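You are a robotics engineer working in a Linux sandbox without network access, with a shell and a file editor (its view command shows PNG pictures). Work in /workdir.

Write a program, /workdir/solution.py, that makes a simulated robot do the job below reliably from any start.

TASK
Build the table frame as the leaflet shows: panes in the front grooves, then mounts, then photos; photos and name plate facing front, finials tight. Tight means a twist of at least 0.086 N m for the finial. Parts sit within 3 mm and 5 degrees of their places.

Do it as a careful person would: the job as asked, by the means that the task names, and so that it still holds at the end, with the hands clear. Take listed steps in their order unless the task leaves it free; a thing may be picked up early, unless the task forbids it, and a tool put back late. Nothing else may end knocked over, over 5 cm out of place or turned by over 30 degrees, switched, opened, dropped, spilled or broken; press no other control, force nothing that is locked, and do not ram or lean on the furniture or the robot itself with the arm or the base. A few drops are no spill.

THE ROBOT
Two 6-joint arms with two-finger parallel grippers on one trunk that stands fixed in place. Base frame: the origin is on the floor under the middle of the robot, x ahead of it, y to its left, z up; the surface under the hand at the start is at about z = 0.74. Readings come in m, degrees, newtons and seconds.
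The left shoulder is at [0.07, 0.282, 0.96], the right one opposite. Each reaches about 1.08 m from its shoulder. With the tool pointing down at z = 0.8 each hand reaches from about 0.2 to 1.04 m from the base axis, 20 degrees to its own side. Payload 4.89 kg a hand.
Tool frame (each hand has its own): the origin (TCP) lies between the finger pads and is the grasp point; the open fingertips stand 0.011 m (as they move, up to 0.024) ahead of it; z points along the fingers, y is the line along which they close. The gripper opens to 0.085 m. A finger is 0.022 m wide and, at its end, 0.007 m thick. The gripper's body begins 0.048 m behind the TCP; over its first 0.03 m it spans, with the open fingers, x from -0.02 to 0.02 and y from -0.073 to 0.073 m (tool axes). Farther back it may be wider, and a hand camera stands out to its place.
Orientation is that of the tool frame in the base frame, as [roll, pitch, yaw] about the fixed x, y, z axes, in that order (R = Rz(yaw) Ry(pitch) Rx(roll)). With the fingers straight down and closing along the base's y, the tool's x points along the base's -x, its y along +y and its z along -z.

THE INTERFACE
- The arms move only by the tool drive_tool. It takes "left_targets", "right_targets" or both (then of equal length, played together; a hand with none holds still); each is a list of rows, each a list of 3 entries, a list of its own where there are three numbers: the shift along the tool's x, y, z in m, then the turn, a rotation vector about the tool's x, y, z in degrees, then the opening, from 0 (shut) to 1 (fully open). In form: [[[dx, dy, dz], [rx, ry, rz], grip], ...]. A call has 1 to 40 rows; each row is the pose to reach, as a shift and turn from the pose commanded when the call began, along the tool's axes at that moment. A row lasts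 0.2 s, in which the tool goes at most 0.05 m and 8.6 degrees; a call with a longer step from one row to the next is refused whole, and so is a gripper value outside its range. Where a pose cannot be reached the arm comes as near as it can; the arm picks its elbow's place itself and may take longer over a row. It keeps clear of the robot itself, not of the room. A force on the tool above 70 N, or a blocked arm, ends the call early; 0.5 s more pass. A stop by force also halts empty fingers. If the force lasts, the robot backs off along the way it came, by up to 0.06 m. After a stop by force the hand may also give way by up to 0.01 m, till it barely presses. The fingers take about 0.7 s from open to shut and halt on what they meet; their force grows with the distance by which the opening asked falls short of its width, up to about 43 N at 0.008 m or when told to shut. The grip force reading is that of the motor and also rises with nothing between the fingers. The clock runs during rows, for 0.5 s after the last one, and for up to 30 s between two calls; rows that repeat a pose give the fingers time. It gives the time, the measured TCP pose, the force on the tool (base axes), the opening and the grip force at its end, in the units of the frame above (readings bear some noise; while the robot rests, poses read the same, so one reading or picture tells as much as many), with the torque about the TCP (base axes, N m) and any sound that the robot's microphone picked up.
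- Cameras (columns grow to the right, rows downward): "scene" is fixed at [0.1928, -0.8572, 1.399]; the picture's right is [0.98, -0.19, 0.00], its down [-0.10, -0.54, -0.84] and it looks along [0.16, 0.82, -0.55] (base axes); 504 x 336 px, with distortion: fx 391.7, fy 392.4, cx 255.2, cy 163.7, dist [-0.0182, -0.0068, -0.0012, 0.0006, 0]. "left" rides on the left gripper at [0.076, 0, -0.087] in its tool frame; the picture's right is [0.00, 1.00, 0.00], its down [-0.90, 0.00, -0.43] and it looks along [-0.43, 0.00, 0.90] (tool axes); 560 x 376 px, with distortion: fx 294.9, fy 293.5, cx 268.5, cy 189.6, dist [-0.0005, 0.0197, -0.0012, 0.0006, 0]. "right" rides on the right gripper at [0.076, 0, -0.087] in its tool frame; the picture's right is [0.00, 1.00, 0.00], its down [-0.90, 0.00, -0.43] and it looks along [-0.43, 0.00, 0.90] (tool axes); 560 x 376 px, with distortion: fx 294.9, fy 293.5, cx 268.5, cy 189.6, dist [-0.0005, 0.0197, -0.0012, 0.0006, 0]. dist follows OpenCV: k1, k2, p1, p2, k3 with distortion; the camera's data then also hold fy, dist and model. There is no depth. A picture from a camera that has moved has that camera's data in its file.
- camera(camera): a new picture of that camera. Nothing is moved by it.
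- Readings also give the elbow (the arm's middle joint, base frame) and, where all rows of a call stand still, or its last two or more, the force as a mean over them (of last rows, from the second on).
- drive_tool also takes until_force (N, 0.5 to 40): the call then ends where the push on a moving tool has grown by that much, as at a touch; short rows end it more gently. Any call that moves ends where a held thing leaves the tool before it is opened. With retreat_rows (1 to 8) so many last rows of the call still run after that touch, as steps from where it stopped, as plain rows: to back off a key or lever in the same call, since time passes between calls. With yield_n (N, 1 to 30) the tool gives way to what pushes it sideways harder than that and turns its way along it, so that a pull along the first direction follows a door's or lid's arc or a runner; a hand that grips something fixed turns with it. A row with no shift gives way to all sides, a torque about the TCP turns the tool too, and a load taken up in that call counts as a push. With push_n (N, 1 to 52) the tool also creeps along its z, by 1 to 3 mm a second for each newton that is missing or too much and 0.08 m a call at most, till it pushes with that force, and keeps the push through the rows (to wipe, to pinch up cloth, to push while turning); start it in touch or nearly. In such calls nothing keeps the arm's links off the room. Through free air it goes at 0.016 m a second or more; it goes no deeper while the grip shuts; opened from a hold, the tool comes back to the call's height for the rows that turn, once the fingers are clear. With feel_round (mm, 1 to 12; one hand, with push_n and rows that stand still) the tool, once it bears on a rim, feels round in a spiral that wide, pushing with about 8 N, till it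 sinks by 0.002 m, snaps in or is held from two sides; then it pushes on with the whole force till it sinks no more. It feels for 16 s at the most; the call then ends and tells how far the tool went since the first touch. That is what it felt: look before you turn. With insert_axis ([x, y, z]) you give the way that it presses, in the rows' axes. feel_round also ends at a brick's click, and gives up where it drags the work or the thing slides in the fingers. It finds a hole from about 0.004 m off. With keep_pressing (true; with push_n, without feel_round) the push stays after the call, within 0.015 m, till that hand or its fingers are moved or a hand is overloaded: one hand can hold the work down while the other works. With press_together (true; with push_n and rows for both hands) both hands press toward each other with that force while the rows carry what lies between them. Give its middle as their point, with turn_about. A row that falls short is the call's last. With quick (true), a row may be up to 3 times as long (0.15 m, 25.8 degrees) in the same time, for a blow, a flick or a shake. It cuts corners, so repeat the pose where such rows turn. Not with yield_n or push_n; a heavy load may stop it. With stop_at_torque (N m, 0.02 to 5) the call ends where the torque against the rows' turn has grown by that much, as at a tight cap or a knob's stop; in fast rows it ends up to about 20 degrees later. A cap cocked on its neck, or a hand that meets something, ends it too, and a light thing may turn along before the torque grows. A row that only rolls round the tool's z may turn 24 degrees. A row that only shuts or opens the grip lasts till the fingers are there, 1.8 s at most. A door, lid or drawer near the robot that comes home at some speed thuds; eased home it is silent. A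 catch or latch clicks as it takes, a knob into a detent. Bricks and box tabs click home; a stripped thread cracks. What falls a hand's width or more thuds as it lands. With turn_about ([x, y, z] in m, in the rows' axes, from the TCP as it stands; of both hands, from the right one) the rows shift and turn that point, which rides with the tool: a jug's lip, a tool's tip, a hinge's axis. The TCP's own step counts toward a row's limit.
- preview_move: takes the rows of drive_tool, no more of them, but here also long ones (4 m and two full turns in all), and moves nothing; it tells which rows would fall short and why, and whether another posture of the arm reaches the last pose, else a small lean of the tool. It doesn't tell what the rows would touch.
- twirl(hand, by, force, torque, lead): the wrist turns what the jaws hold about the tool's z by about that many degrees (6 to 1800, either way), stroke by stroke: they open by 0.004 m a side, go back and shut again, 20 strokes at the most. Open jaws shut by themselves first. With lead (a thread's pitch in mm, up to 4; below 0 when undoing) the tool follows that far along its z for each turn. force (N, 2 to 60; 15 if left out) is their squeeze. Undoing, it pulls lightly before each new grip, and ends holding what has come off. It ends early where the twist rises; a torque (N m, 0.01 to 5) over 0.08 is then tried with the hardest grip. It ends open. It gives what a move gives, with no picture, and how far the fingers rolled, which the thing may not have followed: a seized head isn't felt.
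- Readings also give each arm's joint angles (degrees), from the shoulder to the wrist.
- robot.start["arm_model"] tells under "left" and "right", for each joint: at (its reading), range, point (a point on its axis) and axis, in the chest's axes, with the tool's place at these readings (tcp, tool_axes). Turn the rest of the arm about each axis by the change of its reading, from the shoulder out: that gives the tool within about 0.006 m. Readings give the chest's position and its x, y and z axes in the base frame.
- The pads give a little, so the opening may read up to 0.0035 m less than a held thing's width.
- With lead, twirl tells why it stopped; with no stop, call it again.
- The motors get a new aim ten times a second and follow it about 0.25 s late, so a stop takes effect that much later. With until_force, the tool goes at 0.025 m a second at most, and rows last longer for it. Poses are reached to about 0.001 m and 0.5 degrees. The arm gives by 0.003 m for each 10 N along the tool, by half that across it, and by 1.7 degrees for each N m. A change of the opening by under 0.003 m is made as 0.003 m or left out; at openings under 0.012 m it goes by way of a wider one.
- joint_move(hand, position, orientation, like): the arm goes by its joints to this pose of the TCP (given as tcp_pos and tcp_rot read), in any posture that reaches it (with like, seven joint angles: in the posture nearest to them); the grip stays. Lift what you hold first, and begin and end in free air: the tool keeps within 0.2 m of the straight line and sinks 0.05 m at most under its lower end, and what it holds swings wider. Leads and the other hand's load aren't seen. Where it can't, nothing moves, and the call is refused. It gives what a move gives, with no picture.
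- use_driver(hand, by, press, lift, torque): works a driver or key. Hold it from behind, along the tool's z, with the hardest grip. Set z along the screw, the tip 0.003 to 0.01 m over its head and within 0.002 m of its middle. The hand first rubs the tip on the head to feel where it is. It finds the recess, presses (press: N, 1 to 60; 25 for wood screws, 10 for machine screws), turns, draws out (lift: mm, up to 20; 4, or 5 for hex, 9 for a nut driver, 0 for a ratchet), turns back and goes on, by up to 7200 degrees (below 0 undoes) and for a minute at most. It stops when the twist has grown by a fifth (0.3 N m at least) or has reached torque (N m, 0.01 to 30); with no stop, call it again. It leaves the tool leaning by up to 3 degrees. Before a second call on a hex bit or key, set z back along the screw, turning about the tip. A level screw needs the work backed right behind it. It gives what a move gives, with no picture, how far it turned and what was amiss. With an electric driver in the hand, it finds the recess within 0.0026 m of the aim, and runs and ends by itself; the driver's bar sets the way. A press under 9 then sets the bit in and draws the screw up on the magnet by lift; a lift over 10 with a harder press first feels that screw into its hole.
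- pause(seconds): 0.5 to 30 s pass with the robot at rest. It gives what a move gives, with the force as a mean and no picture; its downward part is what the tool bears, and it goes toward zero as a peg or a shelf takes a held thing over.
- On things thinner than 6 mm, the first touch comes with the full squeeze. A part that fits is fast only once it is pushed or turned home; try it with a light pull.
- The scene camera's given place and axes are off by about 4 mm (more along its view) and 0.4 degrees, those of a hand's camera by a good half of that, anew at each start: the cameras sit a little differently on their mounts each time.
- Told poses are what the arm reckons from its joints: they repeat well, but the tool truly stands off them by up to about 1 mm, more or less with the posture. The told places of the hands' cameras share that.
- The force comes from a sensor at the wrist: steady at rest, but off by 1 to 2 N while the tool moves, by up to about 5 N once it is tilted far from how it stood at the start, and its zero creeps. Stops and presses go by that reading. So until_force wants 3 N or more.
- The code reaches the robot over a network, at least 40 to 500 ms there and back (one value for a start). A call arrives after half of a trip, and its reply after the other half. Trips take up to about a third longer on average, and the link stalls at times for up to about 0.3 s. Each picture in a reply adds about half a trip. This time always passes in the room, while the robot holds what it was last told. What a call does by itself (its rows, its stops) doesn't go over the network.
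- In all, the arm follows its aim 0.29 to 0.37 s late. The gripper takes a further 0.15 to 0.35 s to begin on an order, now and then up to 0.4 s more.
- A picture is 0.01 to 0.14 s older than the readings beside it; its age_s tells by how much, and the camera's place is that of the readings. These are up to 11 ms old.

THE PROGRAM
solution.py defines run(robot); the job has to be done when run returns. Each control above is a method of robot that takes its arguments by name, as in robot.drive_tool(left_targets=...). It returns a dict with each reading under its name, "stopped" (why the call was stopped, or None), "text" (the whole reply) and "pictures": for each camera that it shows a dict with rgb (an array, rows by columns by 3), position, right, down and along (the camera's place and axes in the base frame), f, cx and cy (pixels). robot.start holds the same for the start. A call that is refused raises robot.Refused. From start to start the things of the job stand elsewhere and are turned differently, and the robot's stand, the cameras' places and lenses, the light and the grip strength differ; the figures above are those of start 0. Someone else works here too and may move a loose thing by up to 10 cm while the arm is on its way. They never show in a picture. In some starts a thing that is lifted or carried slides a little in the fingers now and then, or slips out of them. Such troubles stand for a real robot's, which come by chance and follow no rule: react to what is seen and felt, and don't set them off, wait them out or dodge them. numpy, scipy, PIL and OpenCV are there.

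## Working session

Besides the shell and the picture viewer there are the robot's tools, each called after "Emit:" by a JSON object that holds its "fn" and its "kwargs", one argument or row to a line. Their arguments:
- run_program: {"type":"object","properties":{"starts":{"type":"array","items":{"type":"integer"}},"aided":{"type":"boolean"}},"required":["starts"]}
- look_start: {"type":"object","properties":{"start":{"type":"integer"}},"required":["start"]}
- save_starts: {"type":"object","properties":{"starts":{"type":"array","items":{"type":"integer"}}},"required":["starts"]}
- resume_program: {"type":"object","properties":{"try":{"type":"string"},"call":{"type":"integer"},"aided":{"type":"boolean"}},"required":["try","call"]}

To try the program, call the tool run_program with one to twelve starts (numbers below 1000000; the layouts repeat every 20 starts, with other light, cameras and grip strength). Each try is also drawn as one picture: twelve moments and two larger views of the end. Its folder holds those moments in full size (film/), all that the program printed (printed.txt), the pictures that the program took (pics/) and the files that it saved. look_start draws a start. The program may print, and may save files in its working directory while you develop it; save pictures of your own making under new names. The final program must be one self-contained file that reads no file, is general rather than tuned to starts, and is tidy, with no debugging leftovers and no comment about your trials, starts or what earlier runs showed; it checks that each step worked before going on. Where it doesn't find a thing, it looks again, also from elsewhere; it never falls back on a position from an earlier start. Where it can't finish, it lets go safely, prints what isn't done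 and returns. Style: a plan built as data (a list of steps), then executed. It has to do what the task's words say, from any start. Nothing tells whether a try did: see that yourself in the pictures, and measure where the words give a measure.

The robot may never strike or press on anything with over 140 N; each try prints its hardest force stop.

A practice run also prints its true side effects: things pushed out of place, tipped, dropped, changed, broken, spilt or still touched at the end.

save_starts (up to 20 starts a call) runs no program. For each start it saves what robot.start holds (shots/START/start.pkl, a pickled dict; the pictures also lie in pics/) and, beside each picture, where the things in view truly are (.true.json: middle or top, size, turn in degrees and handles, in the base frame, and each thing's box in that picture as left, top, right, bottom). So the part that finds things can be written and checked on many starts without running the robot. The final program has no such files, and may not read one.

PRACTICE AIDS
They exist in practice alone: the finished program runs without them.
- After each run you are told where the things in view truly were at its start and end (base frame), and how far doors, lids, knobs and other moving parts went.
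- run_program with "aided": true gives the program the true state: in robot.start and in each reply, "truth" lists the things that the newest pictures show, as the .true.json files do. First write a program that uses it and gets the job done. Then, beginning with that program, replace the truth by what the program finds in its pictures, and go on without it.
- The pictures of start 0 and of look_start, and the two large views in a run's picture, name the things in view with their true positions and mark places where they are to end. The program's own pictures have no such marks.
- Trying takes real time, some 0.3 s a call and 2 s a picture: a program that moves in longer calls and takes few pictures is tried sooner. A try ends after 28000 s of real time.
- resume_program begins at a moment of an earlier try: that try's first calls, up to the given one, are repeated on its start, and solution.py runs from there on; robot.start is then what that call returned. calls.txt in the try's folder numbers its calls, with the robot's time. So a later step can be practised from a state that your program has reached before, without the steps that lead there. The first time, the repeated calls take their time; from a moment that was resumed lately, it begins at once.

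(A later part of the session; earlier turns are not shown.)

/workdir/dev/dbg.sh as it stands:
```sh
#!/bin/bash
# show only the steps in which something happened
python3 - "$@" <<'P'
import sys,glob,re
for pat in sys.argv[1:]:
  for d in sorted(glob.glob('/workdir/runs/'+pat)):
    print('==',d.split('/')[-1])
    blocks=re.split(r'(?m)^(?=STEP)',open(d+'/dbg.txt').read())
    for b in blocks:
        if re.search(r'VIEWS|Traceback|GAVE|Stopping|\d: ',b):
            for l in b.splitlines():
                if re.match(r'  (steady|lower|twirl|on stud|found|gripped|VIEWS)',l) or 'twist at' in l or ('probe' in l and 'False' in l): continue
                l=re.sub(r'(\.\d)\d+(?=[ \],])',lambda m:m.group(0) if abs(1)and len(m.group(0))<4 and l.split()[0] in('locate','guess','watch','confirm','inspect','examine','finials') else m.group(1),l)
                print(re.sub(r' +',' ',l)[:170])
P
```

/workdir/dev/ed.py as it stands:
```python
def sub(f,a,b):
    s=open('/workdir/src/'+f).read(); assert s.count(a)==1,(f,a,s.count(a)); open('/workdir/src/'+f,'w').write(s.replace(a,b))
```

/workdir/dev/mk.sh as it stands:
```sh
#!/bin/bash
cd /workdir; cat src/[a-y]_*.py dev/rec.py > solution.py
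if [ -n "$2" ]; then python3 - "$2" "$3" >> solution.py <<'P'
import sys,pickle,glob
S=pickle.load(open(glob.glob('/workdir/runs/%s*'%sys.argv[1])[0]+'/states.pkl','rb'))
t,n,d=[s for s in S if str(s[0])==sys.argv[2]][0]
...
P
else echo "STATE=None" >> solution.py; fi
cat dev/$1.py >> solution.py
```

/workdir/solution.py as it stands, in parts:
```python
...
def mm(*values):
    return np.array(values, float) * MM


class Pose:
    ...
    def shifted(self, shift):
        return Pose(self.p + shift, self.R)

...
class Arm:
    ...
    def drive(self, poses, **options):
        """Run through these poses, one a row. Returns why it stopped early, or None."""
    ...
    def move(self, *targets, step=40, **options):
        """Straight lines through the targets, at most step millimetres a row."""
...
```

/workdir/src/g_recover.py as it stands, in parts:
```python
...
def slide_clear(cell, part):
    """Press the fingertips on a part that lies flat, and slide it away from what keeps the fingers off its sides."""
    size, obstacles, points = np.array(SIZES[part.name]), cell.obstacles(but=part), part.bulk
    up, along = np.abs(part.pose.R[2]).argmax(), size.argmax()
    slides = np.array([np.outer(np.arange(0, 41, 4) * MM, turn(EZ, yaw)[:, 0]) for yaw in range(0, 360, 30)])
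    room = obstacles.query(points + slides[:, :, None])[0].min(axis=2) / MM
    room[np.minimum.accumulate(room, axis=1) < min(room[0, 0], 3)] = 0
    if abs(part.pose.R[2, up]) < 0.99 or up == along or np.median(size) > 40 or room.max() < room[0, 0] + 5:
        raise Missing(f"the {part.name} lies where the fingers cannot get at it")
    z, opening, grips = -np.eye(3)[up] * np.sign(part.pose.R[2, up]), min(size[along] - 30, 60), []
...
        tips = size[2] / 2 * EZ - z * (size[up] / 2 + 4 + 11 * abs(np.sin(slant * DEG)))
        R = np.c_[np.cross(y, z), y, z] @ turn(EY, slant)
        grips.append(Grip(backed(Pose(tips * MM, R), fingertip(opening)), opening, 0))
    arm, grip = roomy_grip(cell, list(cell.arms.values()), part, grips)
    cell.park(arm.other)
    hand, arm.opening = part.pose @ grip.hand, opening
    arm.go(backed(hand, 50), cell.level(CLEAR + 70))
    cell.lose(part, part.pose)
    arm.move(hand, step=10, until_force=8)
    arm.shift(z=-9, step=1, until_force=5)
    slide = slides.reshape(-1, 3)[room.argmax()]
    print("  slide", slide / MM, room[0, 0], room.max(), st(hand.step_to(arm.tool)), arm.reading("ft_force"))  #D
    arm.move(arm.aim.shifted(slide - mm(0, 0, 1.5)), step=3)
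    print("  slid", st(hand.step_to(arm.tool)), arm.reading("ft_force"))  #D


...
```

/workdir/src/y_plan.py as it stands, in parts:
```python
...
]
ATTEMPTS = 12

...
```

```bash
cd /workdir; cut -c1-200 runs/016_start108/dbg.txt | sed 's/  */ /g' | head -60
```

```text
STEP name plate 0 0
 VIEWS 'name plate' [2, 4, 6, 8, 10, 13, 15, 17, 19, 21, 23]
 guess 0.85 [ 0.25 0.06 -19.88 0.86 -0.93 0.46]
 guess 0.31 [ 0.07 0.21 -0.22 -0.08 -0.01 0.07]
 locate name plate 80 [1.33 0.82 0.77 0.71 0.69] [391.78 -48.62 752.92 -0.3 91.18 0.47]
 sought name plate [-40.11 1.63 -29.08] [ 0.39 -90. 0.39] True
 room 3.0 left [ 30.27 0. 21.01 -0. -105. -0. ] (40, 0) [ 0.26 0. -0.97]
 slide [-40. 0. 0.] 0.11989668412472179 39.81410277994694 [ 1.02 1.44 4.37 -0.1 0.1 -0.01] [0.1 0.7 1.1]
 slid [39.76 0.78 -4.46 -0.1 0.1 -0.01] [ 0.4 0.4 -0.9]
name plate 1: the name plate had to be slid clear first
 VIEWS 'name plate' [34, 36, 38, 40, 42, 45, 47, 49, 51, 53, 55]
 guess 0.66 [ -0.06 0.13 -14.82 0.61 -0.08 0.17]
 guess 0.38 [ 0.02 -0.3 -21.77 -0.44 -0.34 -0. ]
 locate name plate 80 [1.4 1.39 1.15 0.85 0.8 0.8 ] [ 421.63 -48.42 752.52 125.73 0.59 -128.36]
 sought name plate [-40.25 1.57 -28.86] [ 0.39 -90. 0.39] True
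 room 3.0 left [ 30.27 0. 21.01 -0. -105. -0. ] (40, 0) [ 0.26 0. -0.97]
 slide [-40. 0. 0.] 0.1623477943826966 39.95471767078695 [-0.52 0.78 5.32 -0. -0.1 -0.01] [ 0.6 -0.2 0.2]
 slid [38.63 0.93 -3.51 -0. -0.1 -0.01] [ 0.1 -0.6 -0.6]
name plate 1: the name plate had to be slid clear first
 VIEWS 'name plate' [66, 68, 70, 72, 74, 77, 79, 81, 83, 85, 87]
 guess 0.63 [ 0.03 -0.11 -15.02 -0.33 -0.11 -0.32]
 guess 0.38 [ -0.1 -0.26 -21.83 0.12 -0.04 0.04]
 locate name plate 80 [1.39 1.39 0.94 0.85 0.83 0.76] [391.53 -48.65 752.4 -0.19 85.1 0.55]
 sought name plate [-40.4 1.58 -28. ] [ 0.37 -90. 0.37] True
 room 3.0 left [ 30.27 0. 21.01 -0. -105. -0. ] (40, 0) [ 0.26 0. -0.97]
 slide [-40. 0. 0.] 1.020051581726378 40.13616913487675 [ 0.42 -0.13 5.95 0.07 -0. -0.12] [ 0.1 -0.1 0.6]
 slid [39.08 -0.2 -3.16 0.07 -0. -0.12] [ 0.1 0.2 -0.7]
name plate 1: the name plate had to be slid clear first
 VIEWS 'name plate' [98, 100, 102, 104, 106, 109, 111, 113, 115, 117, 119]
 guess 0.82 [ 0.26 -0.08 -19.69 0.2 -1.13 0.09]
 guess 0.39 [ 0.02 -0.13 -21.78 -0.01 -0.33 0. ]
 locate name plate 80 [1.39 1.29 0.95 0.84 0.82 0.81] [391.48 -48.71 752.79 -0.45 88.16 0.4 ]
 sought name plate [-40.41 1.57 -28.41] [ 0.43 -90. 0.43] True
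 room 3.0 left [ 30.27 0. 21.01 -0. -105. -0. ] (40, 0) [ 0.26 0. -0.97]
 slide [-40. 0. 0.] 0.6164657777266311 40.08932085972712 [ 0.64 1.11 5.26 -0.29 -0. 0.04] [-0.7 0.2 0.1]
 slid [39.45 0.89 -3.69 -0.29 -0. 0.04] [ 0. 0.3 -1.3]
name plate 1: the name plate had to be slid clear first
Stopping: the name plate could not be fitted in 4 attempts
Traceback (most recent call last):
 File "solution.py", line 1984, in run
 build(cell)
 ~~~~~^^^^^^
 File "solution.py", line 1894, in build
 part, seat = perform(cell, step)
 ~~~~~~~^^^^^^^^^^^^
 File "solution.py", line 1887, in perform
 raise Missing(f"the {step.kind} could not be fitted in {ATTEMPTS} attempts")
<run_path>.Missing: the name plate could not be fitted in 4 attempts

UNDONE ['name plate 1']
```

```bash
cd /workdir; python3 - <<'E'
exec(open('dev/ed.py').read())
sub('g_recover.py','''    arm.move(arm.aim.shifted(slide - mm(0, 0, 1.5)), step=3)
''','''    arm.drive([arm.aim.shifted(slide * share) for share in np.linspace(-0.6, 1, 24).clip(0)], push_n=8)
''')
E
dev/mk.sh e10 015_start108 seek621; sed -i 's/^ATTEMPTS = 12/ATTEMPTS = 3/' solution.py
```

```text
resume at call 621
```

Emit:
{"fn": "resume_program", "kwargs": {
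  "try": "015_start108",
  "call": 621,
  "aided": true
}}

```text
start 108: the program ran to its end; ended at 2467 s after 98 calls; force stops 0; side effects: none; picture: runs/017_start108/film.png
truly, at the start (base frame, m): end post middle [0.317, 0.2, 0.835], turned -90.0 degrees; double grooved post middle [0.417, 0.2, 0.835], turned -90.0 degrees; double grooved post middle [0.417, -0.3, 0.835], turned -90.0 degrees; end post middle [0.317, -0.3, 0.835], turned -90.0 degrees; small window mount middle [0.562, 0.315, 0.815], turned -90.0 degrees; hill photo middle [0.417, -0.422, 0.815], turned -90.0 degrees; small pane middle [0.387, 0.315, 0.815], turned -90.0 degrees; small window mount middle [0.562, 0.195, 0.815], turned -90.0 degrees; boat photo middle [0.532, -0.408, 0.815], turned -90.0 degrees; small pane middle [0.472, 0.315, 0.815], turned -90.0 degrees; small window mount middle [0.562, -0.29, 0.815], turned -90.0 degrees; sunset photo middle [0.302, -0.408, 0.815], turned -90.0 degrees; top rail middle [0.342, 0.001, 0.758], turned -92.0 degrees; name plate middle [0.299, -0.05, 0.767], turned -90.0 degrees; finial middle [0.299, 0.09, 0.765], turned -90.0 degrees; finial middle [0.299, 0.03, 0.765], turned -90.0 degrees
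truly, at the end (base frame, m): end post middle [0.462, 0.102, 0.845], turned -92.0 degrees; double grooved post middle [0.462, 0.001, 0.845], turned -92.0 degrees; double grooved post middle [0.462, -0.1, 0.845], turned -92.0 degrees; end post middle [0.462, -0.202, 0.845], turned 89.0 degrees; small pane middle [0.455, -0.151, 0.845], turned -90.0 degrees; small window mount middle [0.462, -0.152, 0.845], turned -90.0 degrees; hill photo middle [0.469, 0.051, 0.845], turned -90.0 degrees; small pane middle [0.455, -0.05, 0.845], turned -90.0 degrees; small window mount middle [0.462, 0.052, 0.845], turned -90.0 degrees; boat photo middle [0.468, -0.051, 0.845], turned -90.0 degrees; small pane middle [0.456, 0.052, 0.845], turned -90.0 degrees; small window mount middle [0.462, -0.051, 0.845], turned -90.0 degrees; sunset photo middle [0.468, -0.152, 0.845], turned -90.0 degrees; top rail middle [0.462, -0.05, 0.916], turned -90.0 degrees; name plate middle [0.404, -0.049, 0.753], turned -89.0 degrees; finial middle [0.462, 0.102, 0.935], turned -59.0 degrees
```

```bash
cd /workdir; dev/dbg.sh '017*' | cut -c1-170
```

```text
== 017_start108
STEP name plate 0 0
 guess 0.85 [ 0.2 0.01 -19.51 0.19 -1.08 0.13]
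 guess 0.32 [ 0.14 -0.06 -0.26 -0.54 -0.11 0.08]
 locate name plate 80 [1.34 1.18 0.82 0.77 0.7 ] [391.75 -48.57 753.01 -0.42 91.13 0.34]
 sought name plate [-40.1 1.6 -28.9] [ 0.3 -90. 0.3] True
 room 3.0 left [ 30.2 0. 21.0 -0. -105. -0. ] (40, 0) [ 0.2 0. -0.9]
 slide [-40. 0. 0.] 0.0 39.8 [ 1.9 -0.1 4.2 -0.0 -0. -0.2] [0.1 0.2 0.2]
 slid [32.8 -0.6 -1.6 0.0 -1.2 -0.2] [14.9 0.9 15.3]
name plate 1: the name plate had to be slid clear first
 guess 0.83 [ 0.22 -0.22 -20.11 -0.48 -1.3 -0.23]
 guess 0.47 [ 0.01 -0.27 -21.53 -0.46 -0.34 0.2 ]
 locate name plate 80 [1.41 0.94 0.92 0.82 0.82 0.8 ] [ 390.98 -48.6 753.16 -126.76 -0.48 -127.53]
 sought name plate [-40.9 1.5 -28.4] [ 0.2 -90. 0.2] True
 room 3.0 left [ 30.2 0. 21.0 -0. -105. -0. ] (40, 0) [ 0.2 0. -0.9]
 slide [-40. 0. 0.] 0.9 40.7 [-0.0 0.0 5.5 -0.1 0.1 -0.4] [0.1 0. 0.5]
 slid [31.9 -0.1 -1.2 -0.0 -1. -0.4] [12.7 -0.2 13.2]
name plate 1: the name plate had to be slid clear first
 guess 0.66 [ 0.11 0.02 -15.76 0.47 0.41 0.06]
 guess 0.38 [ -0.01 -0.35 -21.85 -0.12 -0.4 0.16]
 locate name plate 80 [1.42 1.4 0.96 0.83 0.81 0.8 ] [390.16 -48.67 753.21 -0.06 87.47 0.57]
 sought name plate [-41.7 1.5 -27.8] [ 0.3 -90. 0.3] True
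 room 3.0 left [ 30.2 0. 21.0 -0. -105. -0. ] (40, 0) [ 0.2 0. -0.9]
 slide [-40. 0. 0.] 1.9 41.0 [ 1.6 -0.1 5.7 0.0 0.2 -0.1] [-0.2 0. 0.5]
 slid [33.2 -0.7 -0.5 0.0 -0.9 -0.0] [12.2 0. 12.7]
name plate 1: the name plate had to be slid clear first
Stopping: the name plate could not be fitted in 3 attempts
Traceback (most recent call last):
 File "solution.py", line 1984, in run
 build(cell)
 ~~~~~^^^^^^
 File "solution.py", line 1894, in build
 part, seat = perform(cell, step)
 ~~~~~~~^^^^^^^^^^^^
 File "solution.py", line 1887, in perform
 raise Missing(f"the {step.kind} could not be fitted in {ATTEMPTS} attempts")
<run_path>.Missing: the name plate could not be fitted in 3 attempts

UNDONE ['name plate 1']
```

```bash
cd /workdir; wc -l src/*.py; cat dev/mk.sh; cat dev/final.sh; cat dev/e10.py; ls runs
```

```text
  452 src/a_vision.py
  171 src/b_kit.py
  176 src/c_arm.py
  286 src/d_find.py
  200 src/e_cell.py
  263 src/f_handle.py
  183 src/g_recover.py
  116 src/h_steps.py
   51 src/y_plan.py
   14 src/z_run.py
 1912 total
#!/bin/bash
cd /workdir; cat src/[a-y]_*.py dev/rec.py > solution.py
if [ -n "$2" ]; then python3 - "$2" "$3" >> solution.py <<'P'
import sys,pickle,glob
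S=pickle.load(open(glob.glob('/workdir/runs/%s*'%sys.argv[1])[0]+'/states.pkl','rb'))
t,n,d=[s for s in S if str(s[0])==sys.argv[2]][0]
print('STATE=',repr(d)); print('TAG=',repr(t)); print('RUN=',repr(sys.argv[1])); print('resume at call',n,file=sys.stderr)
P
else echo "STATE=None" >> solution.py; fi
cat dev/$1.py >> solution.py
#!/bin/bash
cd /workdir; cat src/0_head.py src/[a-z]_*.py 2>/dev/null | grep -v '#D$' > solution.py; python3 -m py_compile solution.py; wc solution.py; python3 -m pyflakes solution.py 2>/dev/null
import traceback
def run(robot):
    r=Rec(robot); cell=Cell(r)
    try:
        try:
            if STATE: restore(cell,STATE)
            else: cell.survey(); snapshot(cell,'survey')
            build(cell)
        except (Trouble, Missing, robot.Refused) as trouble:
            print(f"Stopping: {trouble}"); print(traceback.format_exc())
        for tidy_up in (stand_back, put_down) if cell.base else ():
            with contextlib.suppress(Trouble, robot.Refused):
                tidy_up(cell)
        print('UNDONE',[f"{step.kind} {step.place + 1}" for step in PLAN if (step.kind, step.place) not in cell.built])
    except Exception: print(traceback.format_exc())
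    finally: r.save()
002_start0
003_start0
004_start0
005_start0
005_start11
005_start2
005_start4
006_start0
007_start0
008_start0
008_start1
008_start11
008_start4
009_start4
010_start4
011_start0
011_start4
011_start5
011_start7
011_start9
012_start2
012_start3
012_start6
012_start8
013_start1
013_start10
013_start12
013_start13
013_start14
013_start3
014_start15
014_start16
014_start17
014_start18
014_start19
014_start2
015_start100
015_start101
015_start102
015_start103
015_start104
015_start105
015_start106
015_start107
015_start108
015_start109
016_start108
017_start108
```

```bash
cd /workdir; cat src/g_recover.py
```

```text
# ---------------------------------------------------------------- parts that lie askew

SHOWING_HEIGHT = 370


@functools.lru_cache
def all_grips(kind, lying=False):
    """Every way to grip a part over one of its edges, the surest first.

    A thin part can also be scooped: the hand is skewed against it, so one finger gets under its raised edge."""
    size, axes, grips = np.array(SIZES[kind], float), np.eye(3), []
    for (across, inward, along), sign, flip in itertools.product(itertools.permutations(range(3)), (1, -1), (1, -1)):
        width, reach = size[across], size[along] / 2 - 13
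        if width > 40:
            continue
        y, z = flip * axes[across], sign * axes[inward]
        wanted = -min(0.3 * size[along], 60) if size[along] > SHEET_HEIGHT else 0
        places = [place for place in range(-120, 121, 20) if abs(place) <= max(reach, 0)]
        depths = [depth for depth in (18, 14, 10, 7) if depth < size[inward]] or [10] + [size[inward] + 0.7] * lying
        skews = (0, 20, -20, 35, -35, 45, -45) if lying and width < 4 else (0,)
        for place, depth, slant, skew, play in itertools.product(places, depths, (0, 25, -25, 45, -45), skews, (6, 3, 2)):
            middle = size[2] / 2 * EZ + place * axes[along] + z * (depth - size[inward]) / 2
            R = np.c_[np.cross(y, z), y, z] @ turn(EY, slant) @ turn(EX, skew)
            opening = round(width / np.cos(skew * DEG) + depth * abs(np.sin(skew * DEG)) + 2 * play)
            cost = abs(place - wanted) / 40 + abs(slant) / 20 + abs(skew) / 20 - depth / 4 - play / 2
            hand = backed(Pose(middle * MM, R), fingertip(width) - depth / 2 * np.cos(skew * DEG))
            grips.append((cost, Grip(hand, opening, width)))
    return [grip for _, grip in sorted(grips, key=lambda pair: pair[0])]


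def slide_clear(cell, part):
    """Press the fingertips on a part that lies flat, and slide it away from what keeps the fingers off its sides."""
    size, obstacles, points = np.array(SIZES[part.name]), cell.obstacles(but=part), part.bulk
    up, along = np.abs(part.pose.R[2]).argmax(), size.argmax()
    slides = np.array([np.outer(np.arange(0, 41, 4) * MM, turn(EZ, yaw)[:, 0]) for yaw in range(0, 360, 30)])
    room = obstacles.query(points + slides[:, :, None])[0].min(axis=2) / MM
    room[np.minimum.accumulate(room, axis=1) < min(room[0, 0], 3)] = 0
    if abs(part.pose.R[2, up]) < 0.99 or up == along or np.median(size) > 40 or room.max() < room[0, 0] + 5:
        raise Missing(f"the {part.name} lies where the fingers cannot get at it")
    z, opening, grips = -np.eye(3)[up] * np.sign(part.pose.R[2, up]), min(size[along] - 30, 60), []
    for slant, y in itertools.product((0, 15, -15, 25, -25), (np.eye(3)[along], -np.eye(3)[along])):
        tips = size[2] / 2 * EZ - z * (size[up] / 2 + 4 + 11 * abs(np.sin(slant * DEG)))
        R = np.c_[np.cross(y, z), y, z] @ turn(EY, slant)
        grips.append(Grip(backed(Pose(tips * MM, R), fingertip(opening)), opening, 0))
    arm, grip = roomy_grip(cell, list(cell.arms.values()), part, grips)
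    cell.park(arm.other)
    hand, arm.opening = part.pose @ grip.hand, opening
    arm.go(backed(hand, 50), cell.level(CLEAR + 70))
    cell.lose(part, part.pose)
    arm.move(hand, step=10, until_force=8)
    arm.shift(z=-9, step=1, until_force=5)
    slide = slides.reshape(-1, 3)[room.argmax()]
    print("  slide", slide / MM, room[0, 0], room.max(), st(hand.step_to(arm.tool)), arm.reading("ft_force"))  #D
    arm.drive([arm.aim.shifted(slide * share) for share in np.linspace(-0.6, 1, 24).clip(0)], push_n=8)
    print("  slid", st(hand.step_to(arm.tool)), arm.reading("ft_force"))  #D


def examine(cell, arm):
    """Show both sides of the load to the other hand's camera, to see how and which way round it is held."""
    part, ways = arm.load, ways_round(arm.load.name)
    merits = np.zeros(len(ways))
    for yaw in (-90, 90):
        cell.park(arm.other)
        arm.go(cell.hand_at(0, 0, SHOWING_HEIGHT, yaw * arm.side))
        pictures = watch(cell, arm, (-170, 150, SHOWING_HEIGHT, -40, 32), unsure=True)
        merits += [likeness(pictures, Part(part.name, part.pose @ way)) for way in ways]
    print("  examine", merits, pp(arm.held))  #D
    cell.park(arm.other)
    if merits.max() > merits[0] + 0.1:
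        arm.held = arm.held @ ways[merits.argmax()]


def meeting(cell, giver, has, wanted):
    """A pose of the giving hand, which has the part in one grip, at which the other can take it by the wanted one.
    The two hands lean toward each other, high over the frame. None if the grips do not go together."""
    taker = has.hand.inverse() @ wanted.hand
    if not 55 < taker.tilt < 133:
        return None
    own = hand_shape(round(has.width) + 12).bulk
    if min(hand_shape(wanted.opening).distance(backed(taker, back).inverse()(own)) for back in (0, 25, 50)) < 5 * MM:
        return None
    across, up = unit(EZ - taker.R[:, 2]) * giver.other.side, -unit(EZ + taker.R[:, 2])
    for yaw in (0, 25, -25):
        hand = cell.at(-40, 0, SHOWING_HEIGHT, yaw) @ Pose(R=[np.cross(across, up), across, up]) @ Pose(-taker.p / 2)
        if giver.posture(hand).in_reach and giver.other.posture(hand @ taker).in_reach:
            return hand
    return None


def hand_over(cell, giver, grips):
    """Pass the load to the other hand, by the first of these grips that the giving hand leaves free."""
    taker, part, has = giver.other, giver.load, Grip(giver.held.inverse(), 0, giver.width)
    for grip in grips:
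        hand = meeting(cell, giver, has, grip)
        if hand:
            break
    else:
        raise Trouble(f"the {part.name} cannot be passed to the other hand")
    print("  hand over", pp(grip.hand), grip[1:], pp(hand))  #D
    giver.go(hand)
    part.pose, taker.opening = giver.load_pose, grip.opening
    taker.go(backed(part.pose @ grip.hand, 130))
    taker.move(backed(part.pose @ grip.hand, 50))
    take(cell, taker, part, grip)
    taker.look(); cell.robot.camera(camera="scene")  #D
    giver.load = None
    giver.grip(min(giver.width + 12, FULL_OPENING))
    giver.move(backed(giver.aim, 130), step=15)
    cell.park(giver)
    return taker


def regrip(cell, arm, facing):
    """Pass the load from hand to hand till one of them has it in its usual grip. Returns that arm."""
    kind = arm.load.name
    examine(cell, arm)
    for _ in range(5):
        own = usual_grip(kind, arm, facing)
        for way in alike(kind):
            if (arm.held @ way).inverse().near(own.hand, 22 if kind == "rail" else 9, 13):
                arm.held, arm.load.astray = arm.held @ way, False
                return arm
        direct = usual_grips(kind, arm.other, facing, alike(kind))
        roundabout = (grip for grip in all_grips(kind) if meeting(cell, arm.other, grip, own))
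        arm = hand_over(cell, arm, itertools.chain(direct, roundabout, all_grips(kind)))
    raise Trouble(f"the {kind} cannot be turned the right way")


def stand_up(cell, finial):
    """Move a finial to a free spot; if it is gripped across, the hand tips so that it comes onto its foot."""
    grips = []
    for yaw, lean, roll in itertools.product(range(0, 360, 15), (25, 15, 0, -25), (0, 20, -20)):
        R = finial.pose.R.T @ turn(EZ, np.arctan2(*finial.pose.R[1::-1, 2]) / DEG + yaw) @ pointing(0, lean) @ turn(EX, roll)
        hand = backed(Pose(R=R), fingertip(FINIAL_WIDTH) - 8.5 + 14 * abs(np.sin(lean * DEG)) + abs(roll) / 4)
        cost = angle_between(-R[:, 2], EZ) + 60 * abs(R[2, 1]) + 60 * (R[2, 0] < -0.45) + abs(roll)
        grips.append((cost, Grip(hand, 38 if abs(R[2, 1]) > 0.5 else 34, FINIAL_WIDTH)))
    grips = [grip for _, grip in sorted(grips, key=lambda pair: pair[0])]
    arm = cell.arm_for(finial.pose)
    arm = pick_up(cell, [arm, arm.other] if finial.astray else [arm], finial, grips)
    axis, obstacles = arm.held.R[:, 2], cell.obstacles()
    upright = -np.arctan2(axis[0], -axis[2]) / DEG
    leans = [lean for lean in (np.clip(upright, -70, 25), -55) if abs(lean - upright) < 22 and abs(axis[1]) < 0.3] + [0]
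    for lean, y, x in itertools.product(leans, (120, 90, 150, 60, 30, 0, -30), (-115, -100, -135)):
        R = cell.base.pose.R @ pointing(90 * arm.side, lean)
        hand = Pose(cell.at(x, y * arm.side, MAT + FINIAL_WAIST).p - R @ arm.held.p, R)
        if min(arm.room(hand.shifted(mm(0, 0, up)), 34, obstacles, cell.level(MAT - 6)) for up in (0, 30, 60)) > 6:
            break
    else:
        raise Trouble("there is no room to set the finial down")
    print("  stand", upright, lean, pp(arm.held), cell.offset(hand))  #D
    arm.go(hand.shifted(mm(0, 0, 110)), cell.level(CLEAR + 60))
    arm.move(hand.shifted(mm(0, 0, 10)), step=15, until_force=6)
    arm.shift(z=-22, step=1, until_force=4)
    print("  stood", cell.offset(arm.load_pose), arm.reading("ft_force"))  #D
    release(cell, arm, 34, 35)
    cell.fallen.remove(finial)
    cell.loose.append(finial)
    finial.astray = False
    arm.shift(z=100)


def stand_back(cell):
    """Open empty fingers and park both hands."""
    for arm in sorted(cell.arms.values(), key=lambda arm: arm.load is not None):
        arm.aim = arm.tool
        if not arm.load and arm.opening == 0:
            arm.grip(min(arm.width + 10, FULL_OPENING))
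        arm.move(arm.aim.shifted(mm(0, 0, 40)) if arm.load else backed(arm.aim, 50), step=10)
        cell.park(arm)


def put_down(cell):
    """Set what a parked hand holds down where it came from or, failing that, right under the hand."""
    for arm in cell.arms.values():
        if arm.load:
            above = arm.hand_for(arm.load.home).shifted(mm(0, 0, CLEAR + BASE_HEIGHT))
            if above.R[2, 2] < -0.9 and arm.posture(above).in_reach:
                arm.go(above)
            arm.shift(z=-400, step=4, until_force=4)
            release(cell, arm, min(arm.width + 12, FULL_OPENING))
            cell.park(arm)
```

```bash
cd /workdir; cat src/a_vision.py
```

```text
import contextlib
import copy
import functools
import itertools
from collections import namedtuple

import cv2
import numpy as np
from scipy import ndimage
from scipy.spatial import cKDTree
from scipy.spatial.distance import cdist
from scipy.spatial.transform import Rotation

MM = 0.001
DEG = np.pi / 180
EX, EY, EZ = np.eye(3)


# ---------------------------------------------------------------- geometry

def turn(axis, degrees):
    return Rotation.from_rotvec(np.multiply(axis, degrees * DEG)).as_matrix()


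def rotvec(R):
    return Rotation.from_matrix(R).as_rotvec()


def unit(v):
    return v / np.maximum(np.linalg.norm(v, axis=-1, keepdims=True), 1e-12)


def angle_between(a, b):
    return np.arccos(np.clip(a @ b, -1, 1)) / DEG


def swing(a, b):
    """The shortest turn that takes the direction a to the direction b."""
    return turn(unit(np.cross(a, b)), angle_between(a, b))


def mm(*values):
    return np.array(values, float) * MM


class Pose:
    """A place p and an orientation R; a @ b chains two poses, a(points) maps points."""

    def __init__(self, p=(0, 0, 0), R=None):
        self.p = np.array(p, float)
        self.R = np.eye(3) if R is None else np.array(R, float)

    def __matmul__(self, other):
        return Pose(self(other.p), self.R @ other.R)

    def __call__(self, points):
        return np.asarray(points, float) @ self.R.T + self.p

    def inverse(self):
        return Pose(-self.R.T @ self.p, self.R.T)

    def shifted(self, shift):
        return Pose(self.p + shift, self.R)

    def nudged(self, step):
        """Shifted and turned by six small numbers, given along its own axes."""
        return self @ Pose(step[:3], Rotation.from_rotvec(step[3:]).as_matrix())

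    def step_to(self, other):
        relative = self.inverse() @ other
        return np.concatenate([relative.p, rotvec(relative.R)])

    def own_steps(self, steps):
        """Steps of the frame that this pose is given in, as steps along its own axes."""
        shifts = steps[:, :3] + Rotation.from_rotvec(steps[:, 3:]).apply(self.p) - self.p
        return np.c_[shifts @ self.R, steps[:, 3:] @ self.R]

    @property
    def yaw(self):
        return np.arctan2(self.R[1, 0], self.R[0, 0]) / DEG

    @property
    def tilt(self):
        return angle_between(self.R[:, 2], EZ)

    def near(self, other, shift, angle):
        step = self.step_to(other)
        return np.linalg.norm(step[:3]) < shift * MM and np.linalg.norm(step[3:]) < angle * DEG


def spread(shift, angle):
    """Six standard deviations, from millimetres and degrees."""
    return np.concatenate([np.broadcast_to(shift, 3) * MM, np.broadcast_to(angle, 3) * DEG])


class Shape:
    """Points along the edges of a thing, and the blocks that it is made of (built in mm)."""

    def __init__(self, clear=False):
        self.clear = clear
        self.points = np.zeros((0, 3))
        self.tangents = np.zeros((0, 3))
        self.blocks = np.zeros((0, 2, 3))

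    def add(self, points, tangents):
        self.points = np.vstack([self.points, points * MM])
        self.tangents = np.vstack([self.tangents, np.broadcast_to(tangents, points.shape)])
        return self

    def line(self, a, b, gap):
        a, b = np.array(a, float), np.array(b, float)
        count = max(1, round(np.linalg.norm(b - a) / gap))
        return self.add(a + np.outer((np.arange(count) + 0.5) / count, b - a), unit(b - a))

    def loop(self, corners, gap):
        for a, b in zip(corners, corners[1:] + corners[:1]):
            self.line(a, b, gap)
        return self

    def rectangle(self, x, y, z, half_x, half_y, gap):
        signs = ((-1, -1), (1, -1), (1, 1), (-1, 1))
        return self.loop([(x + i * half_x, y + j * half_y, z) for i, j in signs], gap)

    def circle(self, centre, radius, count):
        angles = np.arange(count) * 2 * np.pi / count
        spokes = np.outer(np.cos(angles), EX) + np.outer(np.sin(angles), EY)
        return self.add(np.array(centre) + radius * spokes, np.cross(EZ, spokes))

    def prism(self, outline, low, high, gap, upright_gap):
        for z in (low, high):
            self.loop([(x, y, z) for x, y in outline], gap)
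        for x, y in outline:
            self.line((x, y, low), (x, y, high), upright_gap)
        return self

    def block(self, low, high):
        self.blocks = np.concatenate([self.blocks, np.sort([low, high], axis=0)[None] * MM])
        return self

    def box(self, half_x, half_y, low, high, gap):
        outline = [(-half_x, -half_y), (half_x, -half_y), (half_x, half_y), (-half_x, half_y)]
        return self.prism(outline, low, high, gap, gap)

    def solid_box(self, half_x, half_y, low, high, gap):
        return self.box(half_x, half_y, low, high, gap).block((-half_x, -half_y, low), (half_x, half_y, high))

    def bulk(self):
        """Points all over its surface."""
        faces = [self.points]
        for low, high in self.blocks:
            ticks = [np.linspace(a, b, int((b - a) / (5 * MM)) + 2) for a, b in zip(low, high)]
            points = np.stack(np.meshgrid(*ticks), axis=-1).reshape(-1, 3)
            faces.append(points[((points == low) | (points == high)).any(axis=1)])
        return np.vstack(faces)

    def distance(self, points):
        """From its blocks to the nearest of the points."""
        outside = np.maximum(self.blocks[:, :1] - points, points - self.blocks[:, 1:]).clip(0)
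        return np.sqrt((outside * outside).sum(axis=-1).min(initial=1))

    def edges(self, eye):
        return self.points, self.tangents

    def hides(self, eye, points):
        """Which points lie behind a block as seen from eye (all in the shape's axes)."""
        if self.clear or not len(self.blocks):
            return np.zeros(len(points), bool)
        rays = points - eye
        rays[np.abs(rays) < 1e-9] = 1e-9
        shrunk = self.blocks + np.array([[0.03 * MM], [-0.03 * MM]])
        reach = (shrunk[:, :, None, :] - eye) / rays
        enter, leave = reach.min(axis=1).max(axis=2), reach.max(axis=1).min(axis=2)
        return ((enter < leave) & (enter < 1) & (leave > 0)).any(axis=0)


class TurnedShape(Shape):
    """A solid of revolution about z from its profile [(z, radius), ...]; its only edge is its outline."""

    def __init__(self, profile):
        super().__init__()
        self.profile = np.array(profile, float) * MM
        corners = np.vstack([(self.profile[0, 0], 0), self.profile])
        slopes = np.arctan2(*np.diff(corners, axis=0).T[::-1])
        rings = []
        for i, (a, b) in enumerate(zip(corners[1:], corners[2:])):
            rings += [(*a, slope) for slope in np.arange(slopes[i], slopes[i + 1], -8 * DEG)]
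            rings += [(*(a + t * (b - a)), slopes[i + 1]) for t in np.arange(0, 1, MM / np.linalg.norm(b - a))]
        z, radius, slope = np.array(rings).T[:, :, None, None]
        angles = np.arange(0, 360, 6) * DEG
        spokes = np.outer(np.cos(angles), EX) + np.outer(np.sin(angles), EY)
        self.skin = z * EZ + radius * spokes
        self.normals = np.cos(slope) * spokes - np.sin(slope) * EZ
        self.points = self.skin[::3, ::4].reshape(-1, 3)

    def edges(self, eye):
        facing = ((eye - self.skin) * self.normals).sum(axis=-1) > 0
        rim = facing != np.roll(facing, 1, axis=1)
        rim[1:] |= facing[1:] != facing[:-1]
        points, normals = self.skin[rim], self.normals[rim]
        path = points + np.arange(1, 25, 2)[:, None, None] * MM * unit(eye - points)
        radius = np.interp(path[..., 2], *self.profile.T, left=0, right=0)
        free = (np.linalg.norm(path[..., :2], axis=-1) > radius - 0.3 * MM).all(axis=0)
        return points[free], unit(np.cross(normals, eye - points))[free]


class Body:
    def __init__(self, name, shape, pose):
        self.name, self.shape, self.pose = name, shape, pose

    @property
    def bulk(self):
        return self.pose(self.shape.bulk)


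# ---------------------------------------------------------------- pictures

class Picture:
    """One picture of a hand camera. mount.pose corrects its told place, slack the arm's own error."""

    def __init__(self, data, mount, screens=()):
        axes = np.array([data["right"], data["down"], data["along"]], float).T
        self.told = Pose(data["position"], Rotation.from_matrix(axes).as_matrix())
        self.mount, self.screens = mount, list(screens)
        self.slack = Body("slack", None, Pose())
        self.focal = np.array([data["f"], data.get("fy", data["f"])])
        self.centre = np.array([data["cx"], data["cy"]])
        self.dist = np.array(data.get("dist", np.zeros(5)), float)
        self.rgb = np.array(data["rgb"], np.uint8)
        self.size = np.array(self.rgb.shape[1::-1])

    def layers(self):
        """Its brightness and two tints."""
        red, green, blue = cv2.split(np.float32(self.rgb))
        light = 0.3 * red + 0.59 * green + 0.11 * blue
        tints = [cv2.GaussianBlur(t, (0, 0), 0.7) for t in (0.8 * (red - green), 0.5 * (blue - light))]
        return [cv2.GaussianBlur(light, (0, 0), 0.5), *tints]

    @functools.lru_cache(20)
    def splines(self):
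        return [ndimage.spline_filter(layer, output=np.float32) for layer in self.layers()]

    @functools.lru_cache(14)
    def slopes(self, blur):
        """How steeply the blurred layers rise along the rows and along the columns."""
        layers, offsets = cv2.merge(self.layers()), np.arange(-7, 8)
        bell = cv2.getGaussianKernel(len(offsets), blur).ravel()
        ramp = bell * offsets / blur ** 2 * np.hypot(blur, 1)
        return cv2.sepFilter2D(layers, -1, ramp, bell), cv2.sepFilter2D(layers, -1, bell, ramp)

    @property
    def pose(self):
        return self.told @ self.mount.pose @ self.slack.pose

    @property
    def drift(self):
        """What takes a told pose of the hand to its true one."""
        return self.pose @ (self.told @ self.mount.pose).inverse()

    def project(self, points):
        local = self.pose.inverse()(points)
        depth = np.maximum(local[..., 2], 1e-3)
        x, y = np.clip(local[..., 0] / depth, -3, 3), np.clip(local[..., 1] / depth, -3, 3)
        k1, k2, p1, p2, k3 = self.dist
        r = np.minimum(x * x + y * y, 2.0)
        gain = 1 + r * (k1 + r * (k2 + r * k3))
        bent = np.stack([x * gain + 2 * p1 * x * y + p2 * (r + 2 * x * x),
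                         y * gain + 2 * p2 * x * y + p1 * (r + 2 * y * y)], axis=-1)
        return bent * self.focal + self.centre

    def segments(self):
        """Its straight edges, each as the two rays to its ends."""
        detector, found = cv2.createLineSegmentDetector(), [np.zeros((0, 1, 4))]
        light, *tints = self.layers()
        for layer in (light, *(2 * t + 128 for t in tints)):
            lines = detector.detect(layer.clip(0, 255).astype(np.uint8))[0]
            found += [] if lines is None else [lines]
        ends = np.vstack(found).reshape(-1, 2, 2)
        ends = ends[np.linalg.norm(ends[:, 1] - ends[:, 0], axis=1) > 15]
        plain = cv2.undistortPoints(((ends - self.centre) / self.focal).reshape(-1, 1, 2), np.eye(3), self.dist)
        return unit(np.dstack([plain.reshape(-1, 2, 2), np.ones((len(ends), 2))]) @ self.pose.R.T)

    def inside(self, pixels, border=3):
        return ((pixels > border) & (pixels < self.size - 1 - border)).all(axis=-1)

    def sees(self, points, others=()):
        seen = self.inside(self.project(points))
        eye = self.pose.p
        for body in [*self.screens, *others]:
            back = body.pose.inverse()
            seen[seen] = ~body.shape.hides(back(eye), back(points[seen]))
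        return seen

    def colours(self, points):
        pixels = np.clip(np.rint(self.project(points)).astype(int), 0, self.size - 1)
        return self.rgb[pixels[..., 1], pixels[..., 0]].astype(float)

    def edge_samples(self, body, others=()):
        """The body's edge points in view (own axes), with the picture's unit normals to the edges."""
        points, tangents = body.shape.edges(body.pose.inverse()(self.pose.p))
        seen = self.sees(body.pose(points), [body] + [b for b in others if b is not body])
        points, tangents = points[seen], tangents[seen]
        along = self.project(body.pose(points + MM * tangents)) - self.project(body.pose(points))
        long_enough = np.linalg.norm(along, axis=1) > 0.15
        return points[long_enough], unit(along[long_enough])[:, ::-1] * (1, -1)

    def edge_strength(self, pixels, normals, blur):
        """From 0 to 1: how clearly an edge with these normals runs through these pixels (a table of them)."""
        by_x, by_y = (cv2.remap(slope, np.float32(pixels), None, cv2.INTER_LINEAR) for slope in self.slopes(blur))
        nx, ny = np.float32(normals[..., :1]), np.float32(normals[..., 1:])
        across = np.linalg.norm(by_x * nx + by_y * ny, axis=-1)
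        along = np.linalg.norm(by_x * ny - by_y * nx, axis=-1)
        clear = np.maximum(across - along, 0)
        return clear / (clear + 5) * self.inside(pixels, 1)

    def nearest_edges(self, pixels, normals, reach):
        """How far along each normal the likeliest edge lies (pixels), and its strength from 0 to 1."""
        offsets = np.arange(-np.ceil(2 * reach) - 1.5, np.ceil(2 * reach) + 1.6, 0.5)
        tangents = normals[:, ::-1] * (1, -1)
        grid = (pixels[:, None, None] + offsets[None, :, None, None] * normals[:, None, None]
                + np.array([-1.0, 0.0, 1.0])[None, None, :, None] * tangents[:, None, None])
        profiles = np.stack([ndimage.map_coordinates(s, [grid[..., 1], grid[..., 0]], prefilter=False,
                                                     mode="nearest").mean(axis=2) for s in self.splines()], -1)
        slope = np.linalg.norm(profiles[:, 2:] - profiles[:, :-2], axis=-1)
        before, here, after = slope[:, :-2], slope[:, 1:-1], slope[:, 2:]
        offsets = offsets[2:-2]
        merit = ((here >= before) & (here > after)) * here / (here + 10) * np.exp(-0.5 * (offsets / reach) ** 2)
        pick = np.arange(len(pixels)), merit.argmax(axis=1)
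        a, b, c = before[pick], here[pick], after[pick]
        fraction = np.clip(0.5 * (a - c) / np.minimum(a - 2 * b + c, -1e-6), -0.5, 0.5)
        return offsets[pick[1]] + 0.5 * fraction, (merit[pick] > 0) * b * b / (b * b + 16)


def edge_scores(pictures, points, tangents, blur):
    """For each row of a table of edge points: how clearly these edges show in the pictures, from 0 to 1."""
    total, views = np.zeros(len(points)), np.zeros(len(points))
    tangents = np.broadcast_to(tangents, points.shape)
    for picture in pictures:
        seen = np.flatnonzero(picture.sees(points.mean(axis=1)))
        for rows in np.array_split(seen, points[seen].size // 200000 + 1) if len(seen) else []:
            pixels = picture.project(points[rows])
            normals = unit(picture.project(points[rows] + MM * tangents[rows]) - pixels)[..., ::-1] * (1, -1)
            total[rows] += picture.edge_strength(pixels, normals, blur).mean(axis=1)
            views[rows] += picture.inside(pixels, 1).mean(axis=1)
    return total / (views + 0.5)


def line_scores(pictures, lines):
    spans = lines[:, 1:] - lines[:, :1]
    return edge_scores(pictures, lines[:, :1] + np.linspace(0.1, 0.9, 6)[:, None] * spans, unit(spans), 0.8)


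def space_lines(pictures):
    """For each straight edge in the pictures, the line in space (two ends) that they agree on best."""
    segments, lines = [picture.segments() for picture in pictures], []
    for picture, own in zip(pictures, segments):
        eye, sources, guesses = picture.pose.p, [], []
        for other, theirs in zip(pictures, segments):
            normals, width = np.cross(theirs[:, 0], theirs[:, 1]), (theirs[:, 0] * theirs[:, 1]).sum(axis=1)
            depths = ((normals @ (other.pose.p - eye)) / (own @ normals.T + 1e-12)).transpose(0, 2, 1)
            mine, their = np.nonzero(((depths > 0.08) & (depths < 0.8)).all(axis=2))
            ends = eye + own[mine] * depths[mine, their, :, None]
            toward = unit(ends.mean(axis=1, keepdims=True) - other.pose.p)
            overlap = ((toward * theirs[their]).sum(axis=-1) > width[their, None]).all(axis=1)
            sources.append(mine[overlap])
            guesses.append(ends[overlap])
        sources, guesses = np.concatenate(sources), np.vstack(guesses)
        order = np.argsort(-line_scores(pictures, guesses))
        lines.append(guesses[order[np.unique(sources[order], return_index=True)[1]]])
    return np.vstack(lines)


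def search(body, pictures, steps, others=(), blur=1.0):
    """Move the body by that one of the steps (rows of six, own axes) where its edges show best."""
    turns = Rotation.from_rotvec(steps[:, 3:]).as_matrix()
    score, count = np.zeros(len(steps)), 0
    for picture in pictures:
        points, normals = picture.edge_samples(body, others)
        if not len(points):
            continue
        stride = len(points) // 250 + 1
        for part in np.array_split(np.arange(len(steps)), len(steps) // 300 + 1):
            moved = points[::stride] @ turns[part].transpose(0, 2, 1) + steps[part, None, :3]
            strength = picture.edge_strength(picture.project(body.pose(moved)), normals[::stride], blur)
            score[part] += stride * strength.sum(axis=1)
        count += len(points)
    if count:
        body.pose = body.pose.nudged(steps[score.argmax()])
    return score.max() / max(count, 1)


def grid(**ranges):
    """All steps within +-reach at the given spacing: x, y, z in mm and roll, pitch, yaw in degrees."""
    axes = []
    for name, scale in zip(("x", "y", "z", "roll", "pitch", "yaw"), spread(1, 1)):
        reach, spacing = ranges.get(name, (0, 1))
        count = round(reach / spacing)
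        axes.append(np.arange(-count, count + 1) * spacing * scale)
    return np.array(list(itertools.product(*axes)))


def fit(pictures, bodies, free, others=(), reaches=(2.5, 1.8, 1.2, 0.9, 0.8)):
    """Lay the bodies' edges on those in the pictures by robust least squares.

    free maps whatever may move (bodies, camera mounts, slacks) to its six standard deviations.
    Returns for each body the share of its edge points in view that found an edge."""
    column = {body: 6 * i for i, body in enumerate(free)}
    start = {body: body.pose for body in free}
    prior = np.concatenate(list(free.values())) ** -2.0
    share = {}
    for reach in reaches:
        matrix = np.diag(prior)
        vector = -prior * np.concatenate([start[body].step_to(body.pose) for body in free])
        tally = {body: np.zeros(2) for body in bodies}
        for picture, body in itertools.product(pictures, bodies):
            points, normals = picture.edge_samples(body, [*bodies, *others])
            if not len(points):
                continue
            world = body.pose(points)
            offset, strength = picture.nearest_edges(picture.project(world), normals, reach)
            tally[body] += (strength * (np.abs(offset) < 0.9)).sum(), len(points)
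            weight = strength / (1 + (offset / (0.6 * reach)) ** 2) ** 2 / 0.6 ** 2
            local = picture.pose.inverse()(world)
            pull = normals * picture.focal / local[:, 2:]
            pull = np.c_[pull, -(pull * local[:, :2]).sum(axis=1) / local[:, 2]]
            own = pull @ picture.pose.R.T @ body.pose.R
            by_camera = -np.c_[pull, np.cross(local, pull)]
            rows = np.zeros((len(points), len(prior)))
            for mover, block in ((body, np.c_[own, np.cross(points, own)]),
                                 (picture.mount, by_camera), (picture.slack, by_camera)):
                if mover in column:
                    rows[:, column[mover]:column[mover] + 6] = block
            matrix += rows.T @ (rows * weight[:, None])
            vector += rows.T @ (weight * offset)
        steps = np.linalg.solve(matrix, vector)
        for body, first in column.items():
            body.pose = body.pose.nudged(steps[first:first + 6])
        share = {body: found / max(total, 20) for body, (found, total) in tally.items()}
    return share


def settle(body, pictures, freedom, others, searches):
    """Fit a body where it is thought to be. Each of the searches (steps, margin) counts only if it
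    fits better by its margin, since close edges are easily taken for one another."""
    start, tried = body.pose, []
    for steps, margin in [(grid(), 0), *searches]:
        body.pose = start
        search(body, pictures, steps, others, blur=0.8)
        share = fit(pictures, [body], {body: freedom}, others, reaches=(1.2, 0.9, 0.8))[body]
        tried.append((share - margin, share, body.pose))
    _, share, body.pose = max(tried, key=lambda result: result[0])
    return share
```

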